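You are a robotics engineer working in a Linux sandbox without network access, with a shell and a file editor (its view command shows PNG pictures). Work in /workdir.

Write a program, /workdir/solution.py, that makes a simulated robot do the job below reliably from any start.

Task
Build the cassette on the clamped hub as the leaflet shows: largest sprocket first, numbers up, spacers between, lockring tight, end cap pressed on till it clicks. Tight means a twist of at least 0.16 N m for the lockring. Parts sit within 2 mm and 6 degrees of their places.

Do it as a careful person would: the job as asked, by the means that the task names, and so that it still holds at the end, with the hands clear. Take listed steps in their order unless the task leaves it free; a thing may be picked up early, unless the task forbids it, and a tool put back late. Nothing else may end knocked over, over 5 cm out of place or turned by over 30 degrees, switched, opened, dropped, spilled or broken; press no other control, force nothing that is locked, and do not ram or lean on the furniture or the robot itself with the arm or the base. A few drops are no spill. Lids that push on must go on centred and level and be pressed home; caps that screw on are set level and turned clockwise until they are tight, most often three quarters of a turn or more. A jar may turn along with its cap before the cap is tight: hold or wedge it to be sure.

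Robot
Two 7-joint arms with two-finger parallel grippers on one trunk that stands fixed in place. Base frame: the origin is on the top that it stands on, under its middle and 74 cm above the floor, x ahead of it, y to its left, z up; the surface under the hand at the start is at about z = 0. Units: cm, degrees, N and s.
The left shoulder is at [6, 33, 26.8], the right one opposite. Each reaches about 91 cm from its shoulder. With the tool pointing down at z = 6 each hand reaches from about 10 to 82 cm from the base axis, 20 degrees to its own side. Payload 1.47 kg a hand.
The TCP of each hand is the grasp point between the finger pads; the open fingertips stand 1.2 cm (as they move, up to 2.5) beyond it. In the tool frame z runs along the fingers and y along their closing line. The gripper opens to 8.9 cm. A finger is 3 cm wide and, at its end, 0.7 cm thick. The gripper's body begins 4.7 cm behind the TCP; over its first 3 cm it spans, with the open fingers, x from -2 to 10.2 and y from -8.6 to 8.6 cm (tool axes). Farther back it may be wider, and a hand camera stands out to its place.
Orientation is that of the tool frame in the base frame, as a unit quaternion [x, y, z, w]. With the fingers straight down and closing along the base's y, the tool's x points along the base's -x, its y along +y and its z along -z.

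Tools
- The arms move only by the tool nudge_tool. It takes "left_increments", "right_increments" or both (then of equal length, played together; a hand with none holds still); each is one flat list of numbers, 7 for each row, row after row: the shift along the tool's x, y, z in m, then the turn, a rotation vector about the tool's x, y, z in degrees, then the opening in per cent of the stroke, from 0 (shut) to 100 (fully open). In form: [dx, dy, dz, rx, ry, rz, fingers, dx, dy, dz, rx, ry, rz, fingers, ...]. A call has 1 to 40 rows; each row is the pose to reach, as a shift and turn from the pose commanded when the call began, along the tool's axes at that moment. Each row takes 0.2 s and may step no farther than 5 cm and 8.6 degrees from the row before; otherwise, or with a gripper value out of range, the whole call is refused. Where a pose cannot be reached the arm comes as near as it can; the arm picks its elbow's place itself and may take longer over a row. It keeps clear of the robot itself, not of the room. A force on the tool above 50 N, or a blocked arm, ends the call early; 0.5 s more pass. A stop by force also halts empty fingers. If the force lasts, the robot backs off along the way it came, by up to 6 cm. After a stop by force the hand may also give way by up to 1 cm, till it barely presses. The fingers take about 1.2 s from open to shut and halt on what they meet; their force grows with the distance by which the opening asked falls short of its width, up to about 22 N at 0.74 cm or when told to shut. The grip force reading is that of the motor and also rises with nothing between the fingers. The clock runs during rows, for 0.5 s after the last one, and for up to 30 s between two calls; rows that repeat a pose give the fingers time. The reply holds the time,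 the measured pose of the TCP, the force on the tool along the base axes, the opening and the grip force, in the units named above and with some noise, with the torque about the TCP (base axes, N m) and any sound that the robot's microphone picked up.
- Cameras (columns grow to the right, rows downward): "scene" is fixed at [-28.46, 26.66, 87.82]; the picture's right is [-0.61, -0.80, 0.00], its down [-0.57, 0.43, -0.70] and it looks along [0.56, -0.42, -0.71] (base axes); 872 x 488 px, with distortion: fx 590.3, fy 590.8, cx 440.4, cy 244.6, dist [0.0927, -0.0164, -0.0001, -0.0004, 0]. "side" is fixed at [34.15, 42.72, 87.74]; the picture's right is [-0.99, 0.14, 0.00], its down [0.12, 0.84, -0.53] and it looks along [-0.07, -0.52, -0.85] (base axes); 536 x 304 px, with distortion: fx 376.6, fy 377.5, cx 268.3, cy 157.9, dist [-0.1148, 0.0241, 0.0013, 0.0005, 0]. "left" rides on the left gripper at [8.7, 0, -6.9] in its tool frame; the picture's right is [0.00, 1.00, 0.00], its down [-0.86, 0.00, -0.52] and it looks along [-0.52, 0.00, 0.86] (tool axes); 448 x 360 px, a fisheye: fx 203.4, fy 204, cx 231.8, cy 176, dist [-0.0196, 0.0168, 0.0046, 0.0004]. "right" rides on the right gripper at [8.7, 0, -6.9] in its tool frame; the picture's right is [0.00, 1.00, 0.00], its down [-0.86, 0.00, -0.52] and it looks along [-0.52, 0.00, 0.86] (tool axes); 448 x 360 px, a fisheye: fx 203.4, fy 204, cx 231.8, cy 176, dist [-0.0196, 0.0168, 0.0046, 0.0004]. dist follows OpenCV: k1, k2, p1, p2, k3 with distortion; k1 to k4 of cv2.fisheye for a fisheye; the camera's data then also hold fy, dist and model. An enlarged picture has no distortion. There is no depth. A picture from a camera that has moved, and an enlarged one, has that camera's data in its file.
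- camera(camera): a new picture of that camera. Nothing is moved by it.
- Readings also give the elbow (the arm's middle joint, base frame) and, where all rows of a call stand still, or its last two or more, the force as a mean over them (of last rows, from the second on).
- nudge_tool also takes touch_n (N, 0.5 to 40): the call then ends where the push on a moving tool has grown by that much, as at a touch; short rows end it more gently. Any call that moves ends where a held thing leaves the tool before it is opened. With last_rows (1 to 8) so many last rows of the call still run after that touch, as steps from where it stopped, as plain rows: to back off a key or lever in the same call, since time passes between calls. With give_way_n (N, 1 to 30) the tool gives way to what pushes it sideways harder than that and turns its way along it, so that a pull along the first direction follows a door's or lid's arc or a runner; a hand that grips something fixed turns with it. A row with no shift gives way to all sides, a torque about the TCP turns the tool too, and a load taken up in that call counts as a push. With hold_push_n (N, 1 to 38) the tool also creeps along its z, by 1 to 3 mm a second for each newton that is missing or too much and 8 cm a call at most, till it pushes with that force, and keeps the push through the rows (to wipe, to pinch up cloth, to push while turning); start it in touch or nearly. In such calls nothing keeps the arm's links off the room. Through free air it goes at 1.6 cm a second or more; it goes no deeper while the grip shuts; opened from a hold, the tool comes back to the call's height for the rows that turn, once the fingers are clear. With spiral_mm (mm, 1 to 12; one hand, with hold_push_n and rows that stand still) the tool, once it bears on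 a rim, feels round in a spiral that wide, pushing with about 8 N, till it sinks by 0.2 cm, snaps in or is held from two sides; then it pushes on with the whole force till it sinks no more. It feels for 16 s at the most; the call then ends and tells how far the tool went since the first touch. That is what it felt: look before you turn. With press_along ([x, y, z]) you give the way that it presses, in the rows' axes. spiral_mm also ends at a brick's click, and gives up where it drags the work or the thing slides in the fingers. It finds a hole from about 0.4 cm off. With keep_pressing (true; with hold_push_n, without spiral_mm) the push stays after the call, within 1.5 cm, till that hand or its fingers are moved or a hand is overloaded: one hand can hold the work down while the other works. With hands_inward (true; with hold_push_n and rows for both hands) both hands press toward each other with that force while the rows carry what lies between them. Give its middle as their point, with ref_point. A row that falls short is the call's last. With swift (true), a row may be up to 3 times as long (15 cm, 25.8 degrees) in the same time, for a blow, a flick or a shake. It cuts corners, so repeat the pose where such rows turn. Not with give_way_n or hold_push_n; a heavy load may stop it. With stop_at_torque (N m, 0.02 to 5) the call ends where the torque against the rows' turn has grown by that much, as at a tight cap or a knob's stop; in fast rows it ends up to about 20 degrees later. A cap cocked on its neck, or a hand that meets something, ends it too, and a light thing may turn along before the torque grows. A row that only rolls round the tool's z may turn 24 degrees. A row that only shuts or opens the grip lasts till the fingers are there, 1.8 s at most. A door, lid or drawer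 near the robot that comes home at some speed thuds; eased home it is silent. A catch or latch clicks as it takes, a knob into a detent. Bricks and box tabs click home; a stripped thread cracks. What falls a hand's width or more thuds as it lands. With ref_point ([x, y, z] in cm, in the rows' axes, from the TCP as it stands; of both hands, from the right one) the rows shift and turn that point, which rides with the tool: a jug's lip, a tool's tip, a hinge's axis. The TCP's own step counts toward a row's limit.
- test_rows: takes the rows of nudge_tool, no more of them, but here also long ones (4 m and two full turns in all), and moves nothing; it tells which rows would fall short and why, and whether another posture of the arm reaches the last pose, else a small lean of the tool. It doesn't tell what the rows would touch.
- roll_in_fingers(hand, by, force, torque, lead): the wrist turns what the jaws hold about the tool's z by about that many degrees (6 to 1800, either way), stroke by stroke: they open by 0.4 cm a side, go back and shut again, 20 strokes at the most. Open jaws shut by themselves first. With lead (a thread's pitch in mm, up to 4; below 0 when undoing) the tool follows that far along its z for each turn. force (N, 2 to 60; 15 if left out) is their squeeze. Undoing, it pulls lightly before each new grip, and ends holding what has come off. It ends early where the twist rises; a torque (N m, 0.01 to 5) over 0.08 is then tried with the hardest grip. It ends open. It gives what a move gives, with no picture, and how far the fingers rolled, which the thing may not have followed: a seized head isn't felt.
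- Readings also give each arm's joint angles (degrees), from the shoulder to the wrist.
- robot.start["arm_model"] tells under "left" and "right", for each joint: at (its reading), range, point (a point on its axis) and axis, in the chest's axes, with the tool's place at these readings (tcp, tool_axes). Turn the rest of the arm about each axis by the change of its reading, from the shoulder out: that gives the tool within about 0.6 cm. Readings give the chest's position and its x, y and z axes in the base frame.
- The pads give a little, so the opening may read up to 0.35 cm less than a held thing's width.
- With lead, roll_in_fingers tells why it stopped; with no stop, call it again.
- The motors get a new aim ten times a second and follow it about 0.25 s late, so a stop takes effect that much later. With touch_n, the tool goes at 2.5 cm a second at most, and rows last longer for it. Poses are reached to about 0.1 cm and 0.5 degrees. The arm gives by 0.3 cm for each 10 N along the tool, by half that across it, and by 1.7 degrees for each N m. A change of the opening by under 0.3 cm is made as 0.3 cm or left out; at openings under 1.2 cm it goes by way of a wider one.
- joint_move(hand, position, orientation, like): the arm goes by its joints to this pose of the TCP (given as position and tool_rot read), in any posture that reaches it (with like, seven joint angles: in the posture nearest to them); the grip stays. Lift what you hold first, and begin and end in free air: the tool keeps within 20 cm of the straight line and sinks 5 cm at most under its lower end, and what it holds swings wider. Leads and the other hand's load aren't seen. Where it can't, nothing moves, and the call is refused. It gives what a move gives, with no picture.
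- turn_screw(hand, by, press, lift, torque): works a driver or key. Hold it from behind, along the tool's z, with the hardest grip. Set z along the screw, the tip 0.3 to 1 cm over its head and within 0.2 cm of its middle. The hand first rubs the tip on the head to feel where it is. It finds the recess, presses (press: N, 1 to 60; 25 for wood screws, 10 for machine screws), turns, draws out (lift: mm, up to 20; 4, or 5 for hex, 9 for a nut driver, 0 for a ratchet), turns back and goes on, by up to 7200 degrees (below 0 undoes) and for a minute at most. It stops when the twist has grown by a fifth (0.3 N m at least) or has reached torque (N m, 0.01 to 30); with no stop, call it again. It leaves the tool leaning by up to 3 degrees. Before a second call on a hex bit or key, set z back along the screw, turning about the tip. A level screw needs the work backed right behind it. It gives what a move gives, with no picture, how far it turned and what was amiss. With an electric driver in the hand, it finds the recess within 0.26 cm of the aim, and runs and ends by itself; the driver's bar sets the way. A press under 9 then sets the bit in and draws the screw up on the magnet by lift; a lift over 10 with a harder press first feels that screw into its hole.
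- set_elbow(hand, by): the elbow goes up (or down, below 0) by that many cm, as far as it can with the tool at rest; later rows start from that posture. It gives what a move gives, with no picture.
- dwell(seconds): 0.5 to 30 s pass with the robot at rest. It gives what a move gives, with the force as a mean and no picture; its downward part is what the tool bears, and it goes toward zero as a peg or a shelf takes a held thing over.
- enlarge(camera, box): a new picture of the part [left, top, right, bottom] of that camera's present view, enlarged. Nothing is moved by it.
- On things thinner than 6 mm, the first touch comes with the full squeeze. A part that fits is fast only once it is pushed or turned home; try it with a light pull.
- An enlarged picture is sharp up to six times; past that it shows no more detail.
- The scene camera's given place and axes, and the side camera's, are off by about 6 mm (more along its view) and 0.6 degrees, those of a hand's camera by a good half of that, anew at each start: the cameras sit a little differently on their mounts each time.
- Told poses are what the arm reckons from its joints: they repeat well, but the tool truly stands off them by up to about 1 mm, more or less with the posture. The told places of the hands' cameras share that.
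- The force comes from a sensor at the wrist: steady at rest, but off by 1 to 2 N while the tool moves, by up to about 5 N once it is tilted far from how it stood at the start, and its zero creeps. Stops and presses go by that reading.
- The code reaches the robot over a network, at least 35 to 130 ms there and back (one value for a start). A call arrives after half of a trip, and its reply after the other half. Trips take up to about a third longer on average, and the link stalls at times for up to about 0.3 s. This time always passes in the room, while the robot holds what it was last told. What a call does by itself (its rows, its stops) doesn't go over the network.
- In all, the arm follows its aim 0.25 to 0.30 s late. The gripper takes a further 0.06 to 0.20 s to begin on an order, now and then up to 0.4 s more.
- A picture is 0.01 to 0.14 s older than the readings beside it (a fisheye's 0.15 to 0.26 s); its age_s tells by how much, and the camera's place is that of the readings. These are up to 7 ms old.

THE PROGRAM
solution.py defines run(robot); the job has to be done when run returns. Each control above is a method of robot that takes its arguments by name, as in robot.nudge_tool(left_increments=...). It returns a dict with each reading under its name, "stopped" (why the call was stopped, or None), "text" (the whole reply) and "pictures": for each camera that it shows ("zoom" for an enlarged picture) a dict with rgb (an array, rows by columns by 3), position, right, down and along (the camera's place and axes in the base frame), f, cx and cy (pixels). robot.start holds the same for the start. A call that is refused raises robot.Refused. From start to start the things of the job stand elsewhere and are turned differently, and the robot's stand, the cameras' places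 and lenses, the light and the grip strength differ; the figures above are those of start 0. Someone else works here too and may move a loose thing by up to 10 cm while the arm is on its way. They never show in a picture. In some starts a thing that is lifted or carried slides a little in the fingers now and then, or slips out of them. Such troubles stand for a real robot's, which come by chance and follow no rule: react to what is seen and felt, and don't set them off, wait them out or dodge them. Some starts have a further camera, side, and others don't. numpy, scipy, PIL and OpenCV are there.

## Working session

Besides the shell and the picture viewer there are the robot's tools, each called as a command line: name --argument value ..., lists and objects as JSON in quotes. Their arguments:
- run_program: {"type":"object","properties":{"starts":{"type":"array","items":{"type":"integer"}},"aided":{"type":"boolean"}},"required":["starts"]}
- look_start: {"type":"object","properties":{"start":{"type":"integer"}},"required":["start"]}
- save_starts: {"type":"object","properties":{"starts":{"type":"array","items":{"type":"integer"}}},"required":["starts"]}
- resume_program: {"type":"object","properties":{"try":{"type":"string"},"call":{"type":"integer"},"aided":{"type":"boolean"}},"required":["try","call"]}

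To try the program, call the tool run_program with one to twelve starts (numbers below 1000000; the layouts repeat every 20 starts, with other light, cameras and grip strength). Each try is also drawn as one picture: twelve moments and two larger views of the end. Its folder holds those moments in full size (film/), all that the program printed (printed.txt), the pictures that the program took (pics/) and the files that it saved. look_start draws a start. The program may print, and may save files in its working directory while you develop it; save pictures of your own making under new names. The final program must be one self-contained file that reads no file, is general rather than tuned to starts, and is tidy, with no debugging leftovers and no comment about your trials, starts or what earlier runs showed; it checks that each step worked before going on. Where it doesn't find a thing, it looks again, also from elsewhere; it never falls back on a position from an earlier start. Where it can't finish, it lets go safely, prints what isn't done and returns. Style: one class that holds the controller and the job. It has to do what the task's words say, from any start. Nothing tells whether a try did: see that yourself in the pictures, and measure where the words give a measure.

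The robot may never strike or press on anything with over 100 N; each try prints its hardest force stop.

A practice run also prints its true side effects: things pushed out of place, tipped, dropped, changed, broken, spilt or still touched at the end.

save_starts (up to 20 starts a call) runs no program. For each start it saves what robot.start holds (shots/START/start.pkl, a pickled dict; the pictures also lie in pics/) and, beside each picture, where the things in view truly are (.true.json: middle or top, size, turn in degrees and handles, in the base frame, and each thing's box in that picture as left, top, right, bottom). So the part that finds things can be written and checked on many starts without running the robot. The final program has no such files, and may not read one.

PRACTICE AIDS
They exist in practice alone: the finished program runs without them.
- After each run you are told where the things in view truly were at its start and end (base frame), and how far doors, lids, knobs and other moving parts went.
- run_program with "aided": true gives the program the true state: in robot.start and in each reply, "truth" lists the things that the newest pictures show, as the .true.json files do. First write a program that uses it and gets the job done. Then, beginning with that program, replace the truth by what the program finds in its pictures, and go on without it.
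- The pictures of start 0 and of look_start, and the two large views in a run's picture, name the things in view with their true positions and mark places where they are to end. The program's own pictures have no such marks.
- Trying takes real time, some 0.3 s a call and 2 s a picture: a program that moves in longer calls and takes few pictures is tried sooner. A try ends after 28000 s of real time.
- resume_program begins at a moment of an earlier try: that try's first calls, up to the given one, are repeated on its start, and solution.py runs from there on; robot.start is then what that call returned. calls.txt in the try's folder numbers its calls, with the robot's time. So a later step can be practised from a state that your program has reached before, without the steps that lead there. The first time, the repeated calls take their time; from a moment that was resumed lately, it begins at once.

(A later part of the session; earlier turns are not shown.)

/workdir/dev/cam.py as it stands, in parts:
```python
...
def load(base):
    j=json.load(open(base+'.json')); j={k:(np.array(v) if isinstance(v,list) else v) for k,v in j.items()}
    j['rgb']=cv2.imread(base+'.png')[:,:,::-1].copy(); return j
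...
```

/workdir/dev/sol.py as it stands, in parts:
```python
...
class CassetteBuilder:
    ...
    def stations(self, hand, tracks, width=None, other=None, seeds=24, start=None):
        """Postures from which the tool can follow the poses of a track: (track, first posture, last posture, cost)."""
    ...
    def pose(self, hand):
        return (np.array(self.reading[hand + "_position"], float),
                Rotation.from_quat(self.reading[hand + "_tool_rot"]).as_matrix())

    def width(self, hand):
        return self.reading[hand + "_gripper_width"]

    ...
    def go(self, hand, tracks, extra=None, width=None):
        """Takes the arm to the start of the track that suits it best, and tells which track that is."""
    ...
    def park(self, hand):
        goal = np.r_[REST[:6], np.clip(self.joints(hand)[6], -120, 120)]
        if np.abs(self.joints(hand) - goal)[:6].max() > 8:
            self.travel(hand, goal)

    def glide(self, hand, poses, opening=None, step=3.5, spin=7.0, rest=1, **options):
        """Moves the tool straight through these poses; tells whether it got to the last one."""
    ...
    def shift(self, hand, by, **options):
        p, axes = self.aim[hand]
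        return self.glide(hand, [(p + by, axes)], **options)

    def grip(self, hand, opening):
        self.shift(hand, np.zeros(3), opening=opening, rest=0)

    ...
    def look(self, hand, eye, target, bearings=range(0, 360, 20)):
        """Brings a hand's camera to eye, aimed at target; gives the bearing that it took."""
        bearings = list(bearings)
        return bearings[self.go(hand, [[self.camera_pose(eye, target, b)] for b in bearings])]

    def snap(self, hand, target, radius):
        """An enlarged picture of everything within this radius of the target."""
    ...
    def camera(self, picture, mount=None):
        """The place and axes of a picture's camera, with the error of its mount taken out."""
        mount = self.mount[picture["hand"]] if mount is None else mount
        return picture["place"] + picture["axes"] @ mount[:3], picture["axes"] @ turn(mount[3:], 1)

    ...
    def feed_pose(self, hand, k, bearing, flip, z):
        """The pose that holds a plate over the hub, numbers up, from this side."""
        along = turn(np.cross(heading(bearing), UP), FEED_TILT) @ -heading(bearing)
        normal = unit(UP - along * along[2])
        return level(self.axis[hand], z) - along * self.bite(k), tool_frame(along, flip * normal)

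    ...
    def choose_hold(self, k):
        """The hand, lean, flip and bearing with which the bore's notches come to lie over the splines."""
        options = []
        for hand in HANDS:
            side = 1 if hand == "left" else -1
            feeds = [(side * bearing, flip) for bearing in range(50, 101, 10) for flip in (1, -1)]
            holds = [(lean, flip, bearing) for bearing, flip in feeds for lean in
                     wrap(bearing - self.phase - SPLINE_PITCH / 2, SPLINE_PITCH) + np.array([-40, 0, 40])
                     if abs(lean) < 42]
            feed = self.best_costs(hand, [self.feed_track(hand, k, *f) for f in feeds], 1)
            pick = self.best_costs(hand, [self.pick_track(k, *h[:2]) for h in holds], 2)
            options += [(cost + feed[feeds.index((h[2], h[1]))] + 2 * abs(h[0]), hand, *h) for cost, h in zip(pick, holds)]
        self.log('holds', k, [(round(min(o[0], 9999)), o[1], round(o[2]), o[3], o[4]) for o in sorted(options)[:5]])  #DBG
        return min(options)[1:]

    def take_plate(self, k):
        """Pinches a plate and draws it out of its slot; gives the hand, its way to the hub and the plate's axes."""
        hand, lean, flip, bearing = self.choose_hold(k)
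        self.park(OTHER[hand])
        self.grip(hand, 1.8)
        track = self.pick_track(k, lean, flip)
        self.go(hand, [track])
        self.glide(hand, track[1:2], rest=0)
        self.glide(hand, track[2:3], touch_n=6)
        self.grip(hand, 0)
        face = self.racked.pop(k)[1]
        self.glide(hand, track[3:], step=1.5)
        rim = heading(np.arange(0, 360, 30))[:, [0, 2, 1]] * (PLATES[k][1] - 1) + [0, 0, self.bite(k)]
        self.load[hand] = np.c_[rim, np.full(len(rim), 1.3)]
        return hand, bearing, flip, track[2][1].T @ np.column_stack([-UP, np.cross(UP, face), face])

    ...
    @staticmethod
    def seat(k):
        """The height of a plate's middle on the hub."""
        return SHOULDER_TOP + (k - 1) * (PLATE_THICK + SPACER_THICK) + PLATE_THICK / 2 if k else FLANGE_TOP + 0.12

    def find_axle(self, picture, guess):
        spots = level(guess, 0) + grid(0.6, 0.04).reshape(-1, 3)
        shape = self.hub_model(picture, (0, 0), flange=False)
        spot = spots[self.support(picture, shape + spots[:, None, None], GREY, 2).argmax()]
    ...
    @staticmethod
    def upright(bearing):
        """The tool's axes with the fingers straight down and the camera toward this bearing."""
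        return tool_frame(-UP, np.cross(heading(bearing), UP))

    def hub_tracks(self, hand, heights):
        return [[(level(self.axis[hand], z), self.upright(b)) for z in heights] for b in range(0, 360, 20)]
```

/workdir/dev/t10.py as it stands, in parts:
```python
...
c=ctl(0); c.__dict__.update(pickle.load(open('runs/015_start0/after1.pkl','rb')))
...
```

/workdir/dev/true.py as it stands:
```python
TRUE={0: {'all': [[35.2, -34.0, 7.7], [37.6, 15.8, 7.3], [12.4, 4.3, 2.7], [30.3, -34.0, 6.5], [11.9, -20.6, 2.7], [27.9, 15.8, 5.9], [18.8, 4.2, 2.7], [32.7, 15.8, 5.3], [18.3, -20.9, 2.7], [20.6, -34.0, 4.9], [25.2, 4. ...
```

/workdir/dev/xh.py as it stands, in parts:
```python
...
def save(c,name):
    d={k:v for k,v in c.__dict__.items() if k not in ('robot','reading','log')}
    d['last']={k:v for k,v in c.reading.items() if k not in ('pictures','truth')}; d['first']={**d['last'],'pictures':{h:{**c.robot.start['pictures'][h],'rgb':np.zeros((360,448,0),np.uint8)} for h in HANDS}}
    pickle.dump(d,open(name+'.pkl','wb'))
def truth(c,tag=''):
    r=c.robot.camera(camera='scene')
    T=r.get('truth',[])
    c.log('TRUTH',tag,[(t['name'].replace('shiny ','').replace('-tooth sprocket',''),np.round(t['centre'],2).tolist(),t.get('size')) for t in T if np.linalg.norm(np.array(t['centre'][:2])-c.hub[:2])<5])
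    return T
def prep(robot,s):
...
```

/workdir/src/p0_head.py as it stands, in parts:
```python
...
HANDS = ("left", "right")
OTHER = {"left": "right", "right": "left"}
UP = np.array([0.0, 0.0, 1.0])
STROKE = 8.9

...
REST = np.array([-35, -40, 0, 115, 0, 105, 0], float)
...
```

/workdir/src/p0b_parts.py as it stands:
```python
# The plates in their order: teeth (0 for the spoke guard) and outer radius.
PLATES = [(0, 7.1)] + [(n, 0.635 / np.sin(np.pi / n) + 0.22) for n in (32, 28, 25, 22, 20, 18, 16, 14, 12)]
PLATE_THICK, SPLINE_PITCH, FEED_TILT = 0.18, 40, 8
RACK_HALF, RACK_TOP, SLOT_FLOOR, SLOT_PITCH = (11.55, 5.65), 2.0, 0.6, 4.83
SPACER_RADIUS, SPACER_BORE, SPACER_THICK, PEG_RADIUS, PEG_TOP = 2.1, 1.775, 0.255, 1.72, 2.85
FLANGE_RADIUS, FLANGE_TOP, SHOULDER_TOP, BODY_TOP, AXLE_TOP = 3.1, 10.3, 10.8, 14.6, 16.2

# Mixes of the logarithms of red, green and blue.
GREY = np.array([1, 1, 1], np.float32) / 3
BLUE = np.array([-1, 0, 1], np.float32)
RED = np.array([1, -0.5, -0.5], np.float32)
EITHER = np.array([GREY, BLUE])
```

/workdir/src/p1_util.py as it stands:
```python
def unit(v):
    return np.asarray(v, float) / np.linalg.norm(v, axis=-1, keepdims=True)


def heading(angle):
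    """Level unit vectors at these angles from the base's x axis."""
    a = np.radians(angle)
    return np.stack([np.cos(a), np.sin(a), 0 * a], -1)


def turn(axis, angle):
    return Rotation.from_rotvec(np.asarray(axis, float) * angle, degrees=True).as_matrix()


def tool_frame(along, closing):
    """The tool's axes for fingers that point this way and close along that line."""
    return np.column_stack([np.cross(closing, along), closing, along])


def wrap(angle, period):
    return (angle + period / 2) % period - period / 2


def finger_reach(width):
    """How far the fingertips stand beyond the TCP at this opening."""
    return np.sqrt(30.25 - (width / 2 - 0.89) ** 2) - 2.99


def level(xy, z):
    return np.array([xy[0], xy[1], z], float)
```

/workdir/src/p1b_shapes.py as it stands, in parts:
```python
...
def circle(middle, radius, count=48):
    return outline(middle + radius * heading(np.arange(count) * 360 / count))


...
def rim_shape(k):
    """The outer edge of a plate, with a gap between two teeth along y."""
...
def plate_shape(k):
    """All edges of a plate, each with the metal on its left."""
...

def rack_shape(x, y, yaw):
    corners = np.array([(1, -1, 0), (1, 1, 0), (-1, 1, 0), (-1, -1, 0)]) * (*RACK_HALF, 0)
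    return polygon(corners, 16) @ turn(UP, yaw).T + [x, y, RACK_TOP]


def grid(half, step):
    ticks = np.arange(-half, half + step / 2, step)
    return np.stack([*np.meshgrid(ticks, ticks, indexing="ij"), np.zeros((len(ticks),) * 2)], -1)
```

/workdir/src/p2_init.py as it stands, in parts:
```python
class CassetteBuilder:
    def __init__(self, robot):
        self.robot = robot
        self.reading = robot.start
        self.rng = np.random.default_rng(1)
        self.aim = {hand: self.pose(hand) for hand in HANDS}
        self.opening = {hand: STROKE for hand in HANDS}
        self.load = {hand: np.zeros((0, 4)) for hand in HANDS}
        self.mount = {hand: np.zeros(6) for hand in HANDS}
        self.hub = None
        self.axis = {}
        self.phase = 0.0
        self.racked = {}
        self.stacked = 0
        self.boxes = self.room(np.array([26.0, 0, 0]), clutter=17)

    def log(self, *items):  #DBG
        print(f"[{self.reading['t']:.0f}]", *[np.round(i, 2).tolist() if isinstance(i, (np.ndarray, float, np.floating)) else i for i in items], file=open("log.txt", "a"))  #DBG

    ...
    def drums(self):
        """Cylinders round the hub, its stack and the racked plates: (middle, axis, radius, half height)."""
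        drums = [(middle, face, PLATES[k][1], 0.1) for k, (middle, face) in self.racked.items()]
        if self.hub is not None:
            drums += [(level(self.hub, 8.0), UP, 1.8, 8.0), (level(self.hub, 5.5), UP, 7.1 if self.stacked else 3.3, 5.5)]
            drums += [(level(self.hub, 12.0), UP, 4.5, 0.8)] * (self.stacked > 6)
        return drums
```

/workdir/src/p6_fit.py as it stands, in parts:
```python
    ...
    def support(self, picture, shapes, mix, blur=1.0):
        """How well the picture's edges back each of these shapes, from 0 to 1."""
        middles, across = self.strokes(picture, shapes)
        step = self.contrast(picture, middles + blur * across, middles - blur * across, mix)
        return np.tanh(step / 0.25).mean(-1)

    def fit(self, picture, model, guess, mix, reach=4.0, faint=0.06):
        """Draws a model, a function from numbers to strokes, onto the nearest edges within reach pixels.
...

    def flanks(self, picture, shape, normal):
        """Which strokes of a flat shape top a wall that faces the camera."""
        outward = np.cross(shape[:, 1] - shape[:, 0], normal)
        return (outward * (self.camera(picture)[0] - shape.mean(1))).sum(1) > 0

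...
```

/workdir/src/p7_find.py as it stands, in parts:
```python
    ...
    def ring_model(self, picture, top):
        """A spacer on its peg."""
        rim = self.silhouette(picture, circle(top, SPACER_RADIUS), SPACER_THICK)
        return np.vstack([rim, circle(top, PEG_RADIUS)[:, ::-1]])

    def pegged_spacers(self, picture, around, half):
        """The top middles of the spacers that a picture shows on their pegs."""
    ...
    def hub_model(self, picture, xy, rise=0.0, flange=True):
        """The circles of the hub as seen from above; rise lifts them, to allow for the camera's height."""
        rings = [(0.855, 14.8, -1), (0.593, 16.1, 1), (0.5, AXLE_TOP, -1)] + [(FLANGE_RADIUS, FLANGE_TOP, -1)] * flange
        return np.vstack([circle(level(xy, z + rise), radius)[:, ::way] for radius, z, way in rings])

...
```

View /workdir/v/a.png

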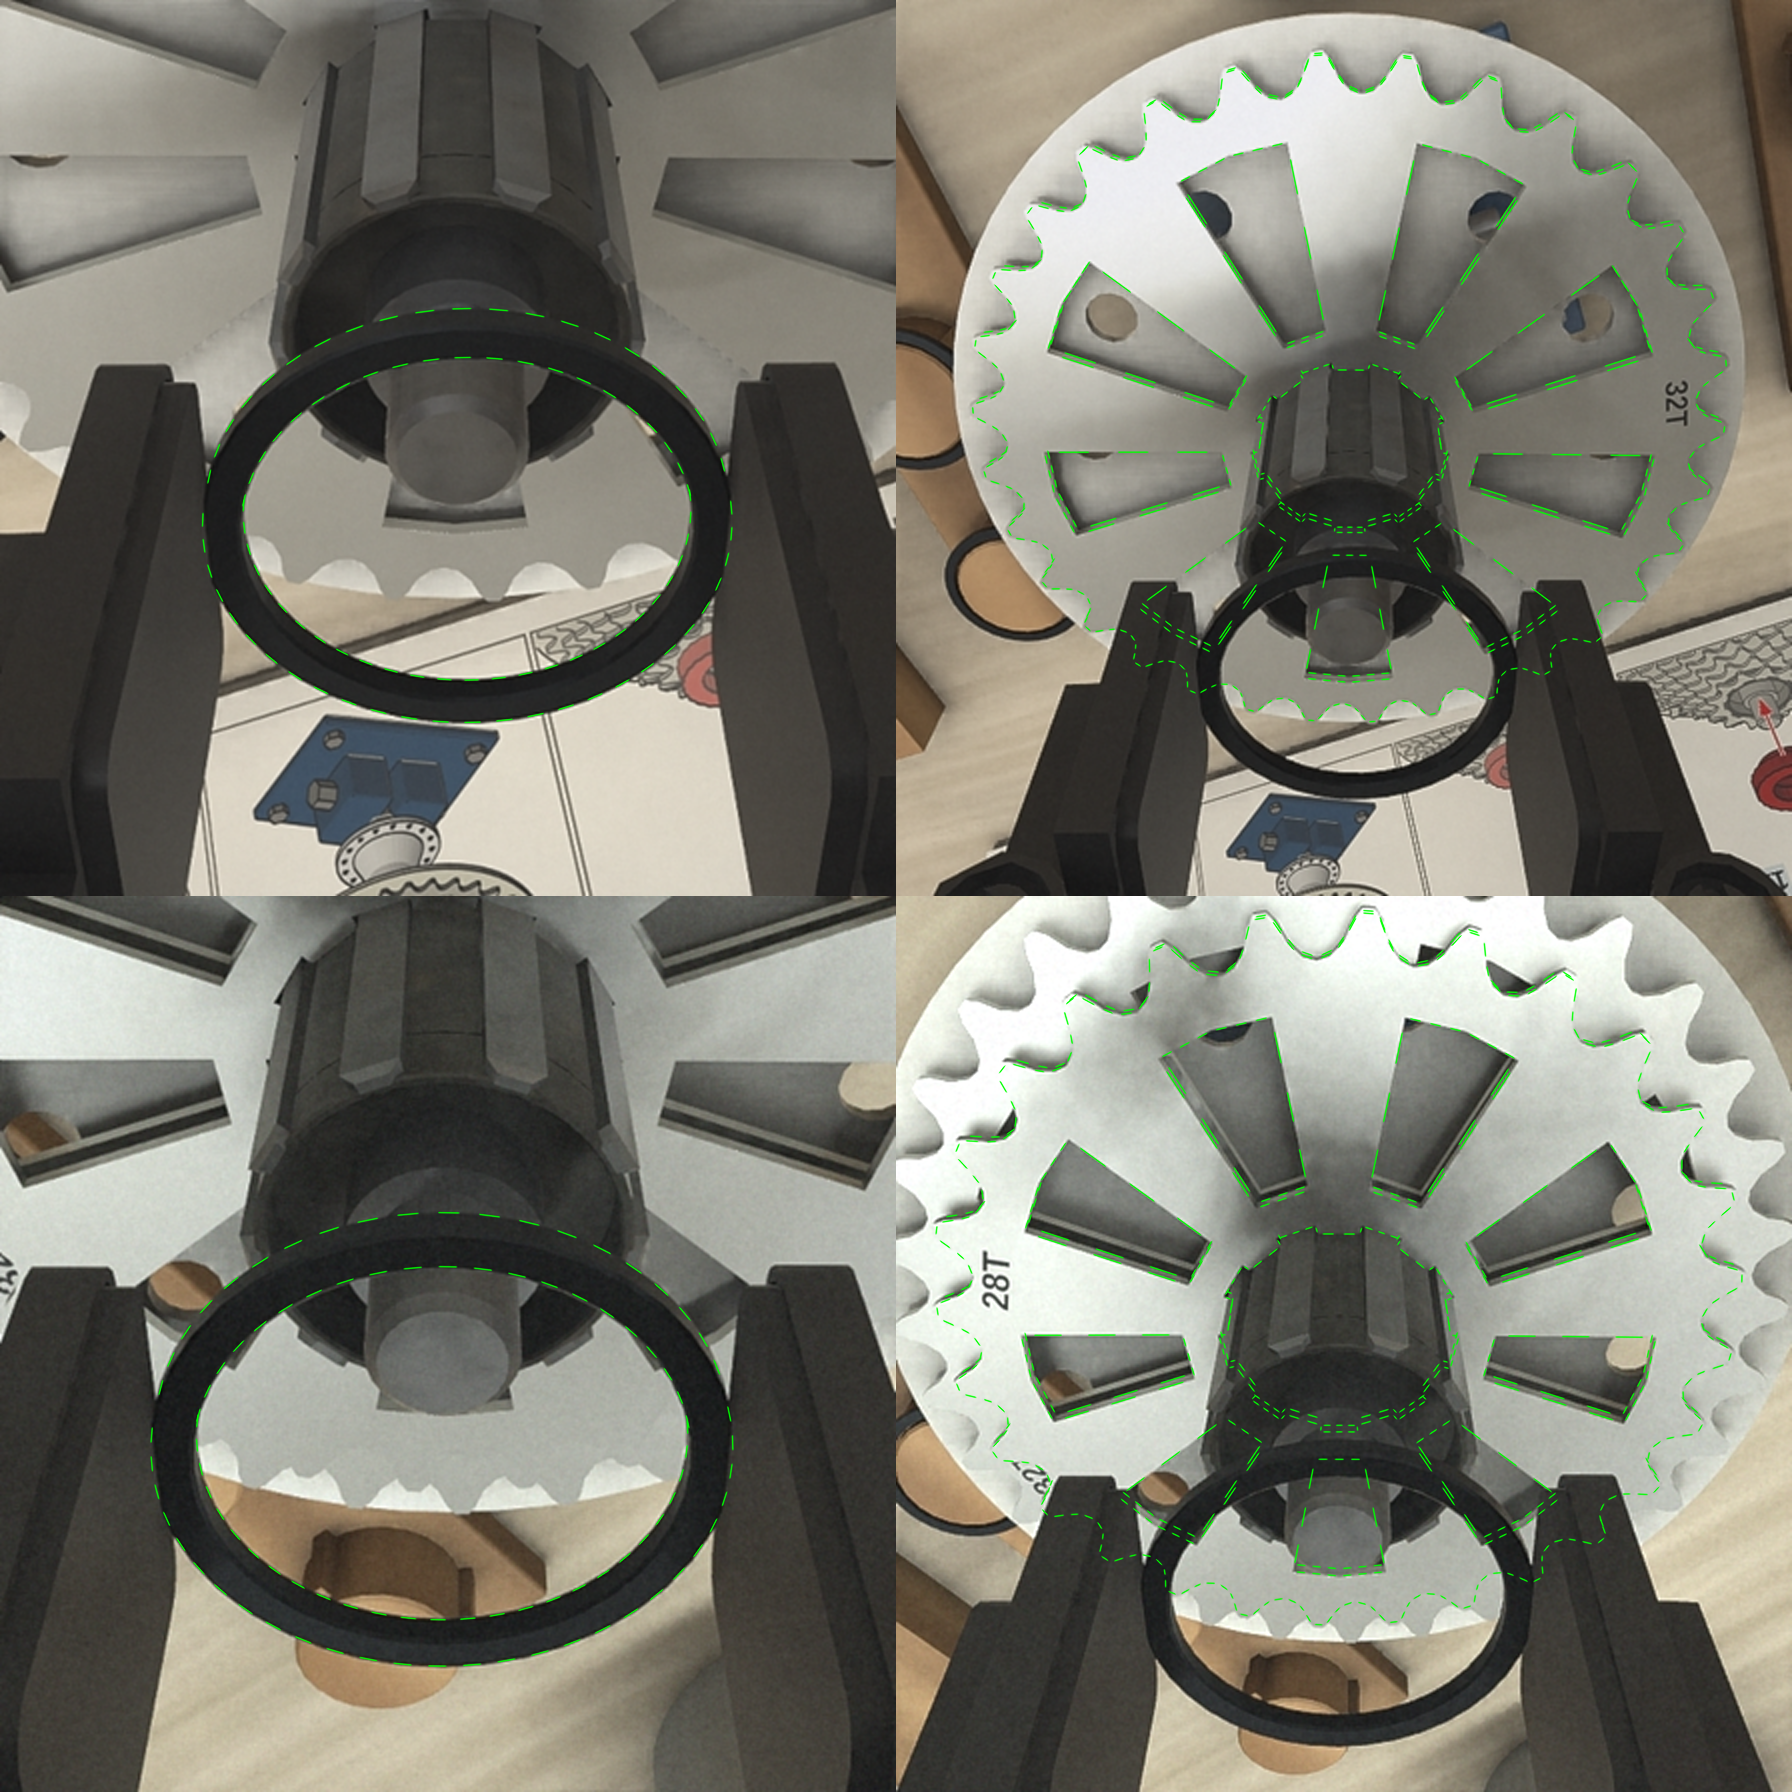

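```bash
cd /workdir; python3 - <<'E'
s=open('src/p6_fit.py').read()
a=s.index("    def flanks")
s=s[:a]+'''    def eye(self, picture, middle, axes=LEVEL):
        """Where a picture's camera stands, in the axes of a body."""
        return (self.camera(picture)[0] - middle) @ axes

    def locate(self, picture, shape, middle, axes, mix, half, swing=0, free=(0, 1, 2), reach=(8, 4)):
        """Finds a rigid shape within half cm and swing degrees of a pose: its middle, its axes and how well it fits.

        free lists what may change: 0 to 2 are shifts along the body's axes and 3 to 5 turns about them.
        """
        chosen = np.eye(6)[list(free)]

        def model(v):
            change = v @ chosen
            return (shape @ turn(change[3:], 5).T + change[:3]) @ axes.T + middle

        pixel = np.linalg.norm(self.eye(picture, middle)) / picture["f"]
        step = max(1.5 * pixel, half / 12)
        spots = grid(half, step).reshape(-1, 3)
        twists = np.linspace(-swing, swing, int(swing) + 1) / 5
        sparse = slice(None, None, len(shape) // 200 + 1)
        scores = [self.support(picture, model(twist * chosen[:, 5])[sparse] + (spots @ axes.T)[:, None, None], mix,
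                               step / pixel) for twist in twists]
        n, spot = np.unravel_index(np.argmax(scores), np.shape(scores))
        values = chosen @ np.r_[spots[spot], 0, 0, twists[n]]
        for span in reach:
            values, share = self.fit(picture, model, values, mix, span)
        change = values @ chosen
        return middle + axes @ change[:3], axes @ turn(change[3:], 5), share
'''
open('src/p6_fit.py','w').write(s)
s=open('src/p0_head.py').read()
s=s.replace("UP = np.array([0.0, 0.0, 1.0])\n","UP, LEVEL, ORIGIN = np.array([0.0, 0.0, 1.0]), np.eye(3), np.zeros(3)\n")
open('src/p0_head.py','w').write(s)
s=open('src/p1b_shapes.py').read()
s=s.replace("def rack_shape",'''def flanks(shape, eye):
    """Which strokes of a level shape top a wall that faces the eye."""
    return (np.cross(shape[:, 1] - shape[:, 0], UP) * (eye - shape.mean(1))).sum(1) > 0


def silhouette(shape, height, eye):
    """The outline of a body whose upper face is this shape."""
    return shape - flanks(shape, eye)[:, None, None] * UP * height


def plate_edges(k, eye):
    """The edges of a plate's near face, and those of its far face that show."""
    shape, toward = plate_shape(k), UP * np.sign(eye[2]) * PLATE_THICK / 2
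    return np.vstack([shape + toward, shape[flanks(shape, eye)] - toward])


def spacer_edges(eye):
    """The outline of a loose spacer, whose edges are broken, about its middle."""
    top = UP * 0.1
    return silhouette(np.vstack([circle(top, SPACER_RADIUS), circle(top, SPACER_BORE)[:, ::-1]]), 0.2, eye)


def rack_shape''')
open('src/p1b_shapes.py','w').write(s)
s=open('src/p0b_parts.py').read()
s=s.replace("2.1, 1.775, 0.255","2.1, 1.8, 0.255")
s=s.replace("PLATE_THICK, SPLINE_PITCH, FEED_TILT = 0.18, 40, 8","PLATE_THICK, SPLINE_PITCH, FEED_TILT, FIRST_SMALL = 0.18, 40, 8, 6")
open('src/p0b_parts.py','w').write(s)
s=open('src/p7_find.py').read()
s=s.replace("rim = self.silhouette(picture, circle(top, SPACER_RADIUS), SPACER_THICK)\n        return np.vstack([rim, circle(top, PEG_RADIUS)[:, ::-1]])","rim = silhouette(circle(top, SPACER_RADIUS), 0.2, self.camera(picture)[0])\n        return np.vstack([rim, circle(top, PEG_RADIUS)[:, ::-1]])")
open('src/p7_find.py','w').write(s)
s=open('src/p1_util.py').read()
s=s.replace("def wrap(",'''def upright(bearing):
    """The tool's axes with the fingers straight down and the camera toward this bearing."""
    return tool_frame(-UP, np.cross(heading(bearing), UP))


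def bearing_of(v):
    return np.degrees(np.arctan2(v[1], v[0]))


def wrap(''')
s+='''

def seat(k):
    """The height of a plate's middle on the hub."""
    return SHOULDER_TOP + (k - 1) * (PLATE_THICK + SPACER_THICK) + PLATE_THICK / 2 if k else FLANGE_TOP + 0.125

'''
open('src/p1_util.py','w').write(s)
s=open('src/p2_init.py').read()
s=s.replace("self.stacked = 0","self.stacked = {}").replace("(self.stacked > 6)","(len(self.stacked) > 6)")
open('src/p2_init.py','w').write(s)
E
cat > src/p9_plate.py <<'E'

    # ------------------------------------------------------------------ plates

    @staticmethod
    def bite(k):
        """How far from a plate's middle the TCP holds it: deep, but clear of the hub if the plate is fed that way."""
        return finger_reach(0) + (0.6 if k >= FIRST_SMALL else max(2.3, PLATES[k][1] - 3.2))

    def pick_track(self, k, lean, flip):
        middle, face = self.racked[k]
        along = turn(face, lean) @ -UP
        axes = tool_frame(along, flip * face)
        grasp, clear = middle - along * self.bite(k), middle - along * (PLATES[k][1] + finger_reach(0) + 1.5)
        return [(clear + UP * 4, axes), (clear, axes), (grasp, axes), (grasp + UP * 8, axes)]

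    def feed_pose(self, hand, k, bearing, flip, z):
        """The pose that holds a plate over the hub, numbers up, from this side."""
        along = turn(np.cross(heading(bearing), UP), FEED_TILT) @ -heading(bearing)
        normal = unit(UP - along * along[2])
        return level(self.axis[hand], z) - along * self.bite(k), tool_frame(along, flip * normal)

    def feed_track(self, hand, k, bearing, flip):
        high, low = (self.feed_pose(hand, k, bearing, flip, z) for z in ((22, 21) if k >= FIRST_SMALL else (20, 13.4)))
        return [high, low, (low[0] - low[1][:, 2] * 6, low[1])]

    def best_costs(self, hand, tracks, width):
        costs = np.full(len(tracks), np.inf)
        index, _, _, cost = self.stations(hand, tracks, width, REST, 16)
        np.minimum.at(costs, index, cost)
        return costs

    def choose_hold(self, k):
        """The hand, lean, flip and bearing with which the bore's notches come to lie over the splines."""
        options = []
        for hand in HANDS:
            side = 1 if hand == "left" else -1
            feeds = [(side * bearing, flip) for bearing in range(50, 101, 10) for flip in (1, -1)]
            holds = [(lean, flip, bearing) for bearing, flip in feeds for lean in
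                     wrap(bearing - self.phase - SPLINE_PITCH / 2, SPLINE_PITCH) + np.array([-40, 0, 40])
                     if abs(lean) < 42]
            feed = self.best_costs(hand, [self.feed_track(hand, k, *f) for f in feeds], 1)
            pick = self.best_costs(hand, [self.pick_track(k, *h[:2]) for h in holds], 2)
            options += [(cost + feed[feeds.index((h[2], h[1]))] + 2 * abs(h[0]), hand, *h) for cost, h in zip(pick, holds)]
        self.log('holds', k, [(round(min(o[0], 9999)), o[1], round(o[2]), o[3], o[4]) for o in sorted(options)[:3]])  #DBG
        return min(options)[1:]

    def take_plate(self, k):
        """Pinches a plate and draws it out of its slot; gives the hand, its way to the hub and the plate's axes."""
        hand, lean, flip, bearing = self.choose_hold(k)
        self.park(OTHER[hand])
        self.grip(hand, 1.8)
        track = self.pick_track(k, lean, flip)
        self.go(hand, [track])
        self.glide(hand, track[1:2], rest=0)
        self.glide(hand, track[2:3], touch_n=6)
        self.grip(hand, 0)
        face = self.racked.pop(k)[1]
        if not self.glide(hand, track[3:], step=1.5):
            raise RuntimeError("slipped")
        rim = heading(np.arange(0, 360, 30))[:, [0, 2, 1]] * (PLATES[k][1] - 1) + [0, 0, self.bite(k)]
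        self.load[hand] = np.c_[rim, np.full(len(rim), 1.3)]
        self.go(hand, [self.feed_track(hand, k, bearing, flip)])
        if self.width(hand) < 0.07:
            raise RuntimeError("slipped in carry")
        return hand, np.array([0, 0, self.bite(k)]), track[2][1].T @ np.column_stack([-UP, np.cross(UP, face), face])

    def find_plate(self, picture, k, middle, axes, half, swing):
        shape = plate_edges(k, self.eye(picture, middle, axes))
        return self.locate(picture, shape, middle, axes, EITHER, half, swing, range(6))

    def find_axle(self, picture):
        shape = self.hub_model(picture, ORIGIN, flange=False)
        return self.locate(picture, shape, self.axis[picture["hand"]], LEVEL, GREY, 0.6, free=(0, 1), reach=[3])[0]

    def mismatch(self, k, plate):
        """The turn that brings the notches of a plate with these axes over the splines."""
        return wrap(self.phase - bearing_of(plate[:, 0]), SPLINE_PITCH) if k else 0.0

    def release_plate(self, hand, k):
        self.grip(hand, 0.8)
        self.shift(hand, self.aim[hand][1][:, 2] * (self.bite(k) - PLATES[k][1] - 3.6), step=1)
        self.load[hand] = np.zeros((0, 4))

    def feed_plate(self, k, hand, offset, held):
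        """Lines a pinched plate up under the other hand's camera, starts it on the splines and lets it slide."""
        viewer = OTHER[hand]
        self.shift(hand, -2.7 * UP, rest=0)
        self.look(viewer, level(self.axis[viewer], 36), self.axis[viewer])
        for z, half, swing in ((15.7, 1.2, 12), (15.3, 0.2, 2)):
            p, axes = self.pose(hand)
            picture = self.snap(viewer, p + axes @ offset, PLATES[k][1] + 0.8)
            axle = self.find_axle(picture)
            middle, plate, share = self.find_plate(picture, k, p + axes @ offset, axes @ held, half, swing)
            offset, held = (middle - p) @ axes, axes.T @ plate
            self.log('feed', k, 'plate', middle - axle, share, 'twist', self.mismatch(k, plate), 'slide', offset - [0, 0, self.bite(k)], 'n', np.degrees(plate[:2, 2]))  #DBG
            axes = turn(UP, self.mismatch(k, plate)) @ axes
            self.glide(hand, [(level(axle, z) - axes @ offset, axes)], touch_n=4)
        if not self.glide(hand, [(level(axle, max(13.5, seat(k) + 1.2)) - axes @ offset, axes)], step=0.3, touch_n=7):
            self.log('touched at', (self.pose(hand)[0] + axes @ offset)[2])  #DBG
        self.release_plate(hand, k)
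        self.shift(hand, 5 * UP, rest=0)
        return bearing_of((axes @ held)[:, 0])

    def plate_on_hub(self, viewer, k, yaw):
        """How a plate that was let go lies on the hub: its middle relative to its seat, and its axes."""
        picture = self.snap(viewer, level(self.hub, seat(k)), PLATES[k][1] + 1.2)
        axle = self.find_axle(picture)
        middle, plate, share = max((self.find_plate(picture, k, level(axle, z), turn(UP, yaw), 0.4, 6)
                                    for z in np.linspace(seat(k), 14.7, 4)), key=lambda found: found[2])
        self.log('on hub', k, middle - level(axle, seat(k)), np.degrees(plate[:2, 2]), self.mismatch(k, plate), share)  #DBG
        return middle - level(axle, seat(k)), plate

    def hub_tracks(self, hand, heights, bearings=range(0, 360, 20)):
        return [[(level(self.axis[hand], z), upright(b)) for z in heights] for b in bearings]

    def press_home(self, hand, k, shift=ORIGIN, twist=0.0):
        """Presses a plate down with a fingertip on each side of the hub; tells whether it got to its seat."""
        self.park(OTHER[hand])
        self.grip(hand, 3.9)
        reach, top = finger_reach(3.9), seat(k) + PLATE_THICK / 2
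        tracks = self.hub_tracks(hand, (22, 18.5, top + reach - 0.3))
        track = tracks[self.go(hand, tracks)]
        self.glide(hand, track[1:2], rest=0)
        self.glide(hand, track[2:], step=0.4, touch_n=6)
        height = self.pose(hand)[0][2] - reach - top
        self.log('press', k, height)  #DBG
        self.glide(hand, track[:1], rest=0)
        return height < 0.15
E
cat > src/pa_ring.py <<'E'

    # ------------------------------------------------------------------ parts that are held by their rims

    def find_stack(self, hand):
        """The hub's axis as this hand's camera sees it now, by the near rims of the plates that are on it."""
        guess = level(self.axis[hand], 0)
        picture = self.snap(hand, level(guess, 11.5), 7.5)
        eye, rims = self.eye(picture, guess), []
        for k, yaw in self.stacked.items():
            rim = rim_shape(k) @ turn(UP, yaw).T + UP * (seat(k) + PLATE_THICK / 2)
            rim = rim[unit(rim.mean(1)[:, :2]) @ unit(eye[:2]) > -0.35]
            rims += [rim, rim[flanks(rim, eye)] - UP * PLATE_THICK]
        axis, _, share = self.locate(picture, np.vstack(rims), guess, LEVEL, EITHER, 0.3, reach=[3])
        self.log('stack', axis - guess, share)  #DBG
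        return axis

    def spacer_in_hand(self, hand, guess):
        p, axes = self.pose(hand)
        middle = p + axes @ guess
        picture = self.snap(hand, middle, 3.2)
        shape = spacer_edges(self.eye(picture, middle))
        middle, ring, share = self.locate(picture, shape, middle, LEVEL, GREY, 1.0, free=range(5), reach=(25, 10, 4))
        self.log('ring', (middle - p) @ axes, np.degrees(ring[:2, 2]), share)  #DBG
        return (middle - p) @ axes

    def fit_spacer(self, k):
        reach, heights = finger_reach(2 * SPACER_RADIUS), (22, 17, 13.3)
        options = []
        for hand in HANDS:
            tracks = [[(level(top, z), upright(b)) for z in (12, 8, 4)] for top in self.spacers for b in range(0, 360, 30)]
            costs = self.best_costs(hand, tracks, 5.8)
            options.append((costs.min() + self.best_costs(hand, self.hub_tracks(hand, heights), 5).min(), hand, costs.argmin() // 12))
        _, hand, n = min(options)
        top = level(self.spacers.pop(n), PEG_TOP)
        self.park(OTHER[hand])
        self.grip(hand, 5.8)
        tracks = [[(level(top, z), upright(b)) for z in (12, 8, 4)] for b in range(0, 360, 30)]
        track = tracks[self.go(hand, tracks)]
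        axes = track[0][1]
        self.glide(hand, track[1:2])
        picture = self.snap(hand, top, 3.6)
        rim = silhouette(circle(ORIGIN, SPACER_RADIUS), 0.2, self.eye(picture, top))
        top, _, share = self.locate(picture, rim, top, LEVEL, GREY, 1.2, reach=(12, 4))
        self.log('peg', top, share)  #DBG
        self.glide(hand, [(top + UP * 3.2, axes), (top + UP * (reach - 1.1), axes)], touch_n=4)
        self.grip(hand, 0)
        if not self.shift(hand, UP * 5, step=1):
            raise RuntimeError("spacer slipped")
        self.load[hand] = np.array([[0, 0, 1.4, 2.3]])
        tracks = self.hub_tracks(hand, heights)
        axes = tracks[self.go(hand, tracks)][0][1]
        if self.width(hand) < 3:
            raise RuntimeError("spacer slipped in carry")
        self.shift(hand, -2.5 * UP)
        offset = self.spacer_in_hand(hand, np.array([0, 0, reach - 1.0]))
        axis = self.find_stack(hand)
        face = seat(k) + PLATE_THICK / 2
        self.glide(hand, [(level(axis, 15.2) - axes @ offset, axes)], rest=0)
        self.glide(hand, [(level(axis - axes @ offset, face + reach - 0.3), axes)], step=0.3, touch_n=7)
        self.log('spacer tips', self.pose(hand)[0][2] - reach - face, self.reading[hand + '_ft_force'])  #DBG
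        self.grip(hand, 5.0)
        self.load[hand] = np.zeros((0, 4))
        self.glide(hand, [(level(self.aim[hand][0], 22), axes)])

    def hand_over(self, k, giver, offset, held):
        """The other hand takes a pinched sprocket by its rim and sets it on the splines."""
        hand = OTHER[giver]
        teeth, radius = PLATES[k]
        across = 2 * radius * np.cos(np.pi / teeth)
        self.shift(giver, -UP, rest=0)
        p, axes = self.pose(giver)
        middle, plate = p + axes @ offset, axes @ held

        def track():
            away = plate.T @ self.pose(giver)[1][:, 2]
            gap = plate @ heading(bearing_of(away) + 90 - wrap(bearing_of(away), 360 / teeth))
            tool = tool_frame(-plate[:, 2], gap)
            return [(middle + plate[:, 2] * (finger_reach(across) + z), tool) for z in (5, 1.5, -0.35)]

        self.grip(hand, min(STROKE, across + 1.6))
        self.load[giver] = np.zeros((0, 4))
        self.go(hand, [track()])
        for n, half, swing in ((1, 1.2, 12), (2, 0.2, 2)):
            picture = self.snap(hand, middle, radius + 1.2)
            middle, plate, share = self.find_plate(picture, k, middle, plate, half, swing)
            self.log('offered', k, 'slide', (middle - p) @ axes - offset, share)  #DBG
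            self.glide(hand, track()[n:n + 1], touch_n=5)
        self.grip(hand, 0)
        p, axes = self.pose(hand)
        offset, held = (middle - p) @ axes, axes.T @ plate
        self.release_plate(giver, k)
        self.park(giver)
        for z, half, swing in ((17.0, 0.4, 6), (15.2, 0.2, 2)):
            p, axes = self.pose(hand)
            picture = self.snap(hand, p + axes @ offset, radius + 0.8)
            middle, plate, share = self.find_plate(picture, k, p + axes @ offset, axes @ held, half, swing)
            offset, held = (middle - p) @ axes, axes.T @ plate
            self.log('held', k, offset, np.degrees(held[:2, 2]), share, self.width(hand))  #DBG
            axis = self.find_stack(hand)
            yaw = bearing_of(plate[:, 0]) + self.mismatch(k, plate)
            axes = turn(UP, yaw) @ held.T
            self.glide(hand, [(level(axis, z) - axes @ offset, axes)], touch_n=5)
        self.glide(hand, [(level(axis, seat(k) - 0.3) - axes @ offset, axes)], step=0.2, touch_n=7)
        self.log('small at', (self.pose(hand)[0] + axes @ offset)[2] - axis[2] - seat(k), self.reading[hand + '_ft_force'])  #DBG
        self.grip(hand, min(STROKE, across + 0.9))
        self.glide(hand, [(level(self.aim[hand][0], 22), axes)])
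        self.look(hand, level(self.axis[hand], 36), self.axis[hand])
        return yaw

    def fit_plate(self, k):
        hand, offset, held = self.take_plate(k)
        yaw = (self.hand_over if k >= FIRST_SMALL else self.feed_plate)(k, hand, offset, held)
        off, plate = self.plate_on_hub(OTHER[hand], k, yaw)
        self.stacked[k] = bearing_of(plate[:, 0])
        if abs(off[2]) > 0.2 or plate[2, 2] < np.cos(np.radians(2.5)):
            if not self.press_home(OTHER[hand], k):
                raise RuntimeError("does not go home")
E
cat > dev/x5.py <<'E'
def layout(robot):
    T=[t for t in robot.start['truth'] if 'spacer' in t['name'] or 'tooth' in t['name']]
    return min(TRUE,key=lambda s:sum(min(np.linalg.norm(np.array(t['centre'])-c) for c in TRUE[s]['all']) for t in T))
def run(robot):
    s=layout(robot); c=prep(robot,s); c.log('layout',s)
    c.park('right'); c.look('left',level(c.hub,42),c.hub); c.spacers=c.pegged_spacers(c.snap('left',c.hub,30),c.hub,25)
    for t in TRUE[s]['sp']:
        if min(np.linalg.norm(np.array(t)-x) for x in c.spacers)>2: c.spacers.append(np.array(t))
    c.log('spacers',len(c.spacers))
    try:
        for k in range(10):
            c.fit_plate(k); c.shift('left',ORIGIN); save(c,f'plate{k}')
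            if 0<k<9: c.fit_spacer(k); save(c,f'spacer{k}')
            T=truth(c)
    except RuntimeError as e:
        c.log('FAIL',k,e); print('FAIL',k,e); c.robot.dwell(seconds=1); c.log(c.robot.camera(camera='scene')['truth'])
E
python3 - <<'E'
s=open('/workdir/dev/xh.py').read()
a=s.index("    c.log('TRUTH'"); b=s.index("    return T")
s=s[:a]+"    c.log('TRUTH',tag,' '.join(f\"{t['centre'][2]}\"+(f\"(d{np.linalg.norm(np.array(t['centre'][:2])-c.hub[:2]):.1f},t{t['tilt']})\" if t['tilt']>1 or np.linalg.norm(np.array(t['centre'][:2])-c.hub[:2])>.17 else '') for t in sorted(T,key=lambda t:t['centre'][2]) if np.linalg.norm(np.array(t['centre'][:2])-c.hub[:2])<5))\n"+s[b:]
open('/workdir/dev/xh.py','w').write(s)
E
./mk.sh dev/true.py dev/xh.py dev/x5.py
```

```text
(no output)
```

run_program --starts '[4,0]' --aided true

```text
start 4: the program ran to its end; ended at 509 s after 346 calls; force stops 1, the hardest at 52 N; side effects: cog spacer on the floor; picture: runs/019_start4/film.png
truly, at the start (base frame, cm): spoke guard middle [47.5, -8.3, 7.7], turned -91.0 degrees; shiny thirty-two-tooth sprocket middle [45.1, 41.0, 7.3], turned -90.0 degrees; sprocket spacer middle [25.8, 27.0, 2.7], turned -84.0 degrees; shiny twenty-eight-tooth sprocket middle [42.6, -8.2, 6.5], turned -91.0 degrees; sprocket spacer middle [23.6, 5.1, 2.7], turned -86.0 degrees; shiny twenty-five-tooth sprocket middle [35.5, 41.0, 5.9], turned -90.0 degrees; sprocket spacer middle [32.2, 27.7, 2.7], turned -84.0 degrees; shiny twenty-two-tooth sprocket middle [40.2, 41.0, 5.3], turned -90.0 degrees; sprocket spacer middle [30.0, 5.6, 2.7], turned -86.0 degrees; shiny twenty-tooth sprocket middle [33.0, -8.1, 4.9], turned -91.0 degrees; sprocket spacer middle [38.5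, 28.3, 2.7], turned -84.0 degrees; shiny eighteen-tooth sprocket middle [30.6, 41.0, 4.5], turned -90.0 degrees; sprocket spacer middle [36.4, 6.0, 2.7], turned -86.0 degrees; shiny sixteen-tooth sprocket middle [37.7, -8.2, 4.1], turned -91.0 degrees; sprocket spacer middle [44.9, 29.0, 2.7], turned -84.0 degrees; shiny fourteen-tooth sprocket middle [25.8, 41.0, 3.7], turned -90.0 degrees
truly, at the end (base frame, cm): spoke guard middle [35.8, 16.0, 10.4], turned -170.0 degrees; shiny thirty-two-tooth sprocket middle [35.8, 16.0, 10.9], turned -10.0 degrees; sprocket spacer middle [35.8, 16.0, 11.5], turned -90.0 degrees; shiny twenty-eight-tooth sprocket middle [35.8, 16.0, 11.3], turned -10.0 degrees; sprocket spacer middle [35.8, 16.0, 12.0], turned -53.0 degrees; shiny twenty-five-tooth sprocket middle [35.8, 16.0, 11.8], turned -10.0 degrees; sprocket spacer middle [26.3, 0.1, 2.7], turned -36.0 degrees; shiny twenty-two-tooth sprocket middle [35.8, 16.0, 12.2], turned -9.0 degrees; sprocket spacer middle [36.4, 16.5, 14.0], turned -73.0 degrees; shiny twenty-tooth sprocket middle [35.8, 16.0, 12.4], turned -10.0 degrees; sprocket spacer middle [-115.3, -8.4, -71.9], turned -174.0 degrees; shiny eighteen-tooth sprocket middle [35.8, 16.0, 14.8], turned -11.0 degrees; sprocket spacer middle [37.1, 5.7, 2.5], turned -94.0 degrees; shiny sixteen-tooth sprocket middle [37.8, -8.2, 4.1], turned -91.0 degrees; sprocket spacer middle [35.8, 16.0, 11.1], turned -92.0 degrees; shiny fourteen-tooth sprocket middle [25.9, 40.8, 3.7], turned -90.0 degrees
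FAIL 6 does not go home

start 0: the program ran to its end; ended at 699 s after 498 calls; force stops 0; side effects: none; picture: runs/019_start0/film.png
truly, at the start (base frame, cm): spoke guard middle [35.2, -34.0, 7.7], turned -90.0 degrees; shiny thirty-two-tooth sprocket middle [37.6, 15.8, 7.3], turned -90.0 degrees; sprocket spacer middle [12.4, 4.3, 2.7], turned -90.0 degrees; shiny twenty-eight-tooth sprocket middle [30.3, -34.0, 6.5], turned -90.0 degrees; sprocket spacer middle [11.9, -20.6, 2.7], turned -93.0 degrees; shiny twenty-five-tooth sprocket middle [27.9, 15.8, 5.9], turned -90.0 degrees; sprocket spacer middle [18.8, 4.2, 2.7], turned -90.0 degrees; shiny twenty-two-tooth sprocket middle [32.7, 15.8, 5.3], turned -90.0 degrees; sprocket spacer middle [18.3, -20.9, 2.7], turned -93.0 degrees; shiny twenty-tooth sprocket middle [20.6, -34.0, 4.9], turned -90.0 degrees; sprocket spacer middle [25.2, 4.2, 2.7], turned -90.0 degrees; shiny eighteen-tooth sprocket middle [23.1, 15.7, 4.5], turned -90.0 degrees; sprocket spacer middle [24.7, -21.2, 2.7], turned -93.0 degrees; shiny sixteen-tooth sprocket middle [25.4, -34.0, 4.1], turned -90.0 degrees; sprocket spacer middle [31.6, 4.2, 2.7], turned -90.0 degrees; shiny fourteen-tooth sprocket middle [18.2, 15.7, 3.7], turned -90.0 degrees
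truly, at the end (base frame, cm): spoke guard middle [25.8, -9.0, 10.4], turned -54.0 degrees; shiny thirty-two-tooth sprocket middle [25.8, -9.0, 10.9], turned -10.0 degrees; sprocket spacer middle [25.8, -9.0, 11.1], turned -130.0 degrees; shiny twenty-eight-tooth sprocket middle [25.8, -9.0, 11.3], turned -50.0 degrees; sprocket spacer middle [25.8, -9.0, 12.4], turned -33.0 degrees; shiny twenty-five-tooth sprocket middle [25.8, -9.0, 11.8], turned -10.0 degrees; sprocket spacer middle [25.8, -9.0, 11.5], turned -101.0 degrees; shiny twenty-two-tooth sprocket middle [25.8, -9.0, 12.2], turned -10.0 degrees; sprocket spacer middle [18.3, -20.9, 2.7], turned -93.0 degrees; shiny twenty-tooth sprocket middle [25.8, -9.0, 12.6], turned -10.0 degrees; sprocket spacer middle [25.8, -9.0, 13.2], turned -110.0 degrees; shiny eighteen-tooth sprocket middle [25.8, -9.0, 13.0], turned -170.0 degrees; sprocket spacer middle [25.8, -8.9, 13.7], turned -73.0 degrees; shiny sixteen-tooth sprocket middle [25.8, -9.0, 13.4], turned -50.0 degrees; sprocket spacer middle [25.8, -9.0, 12.0], turned -120.0 degrees; shiny fourteen-tooth sprocket middle [25.8, -9.0, 13.9], turned -130.0 degrees
FAIL 8 spacer slipped in carry
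```

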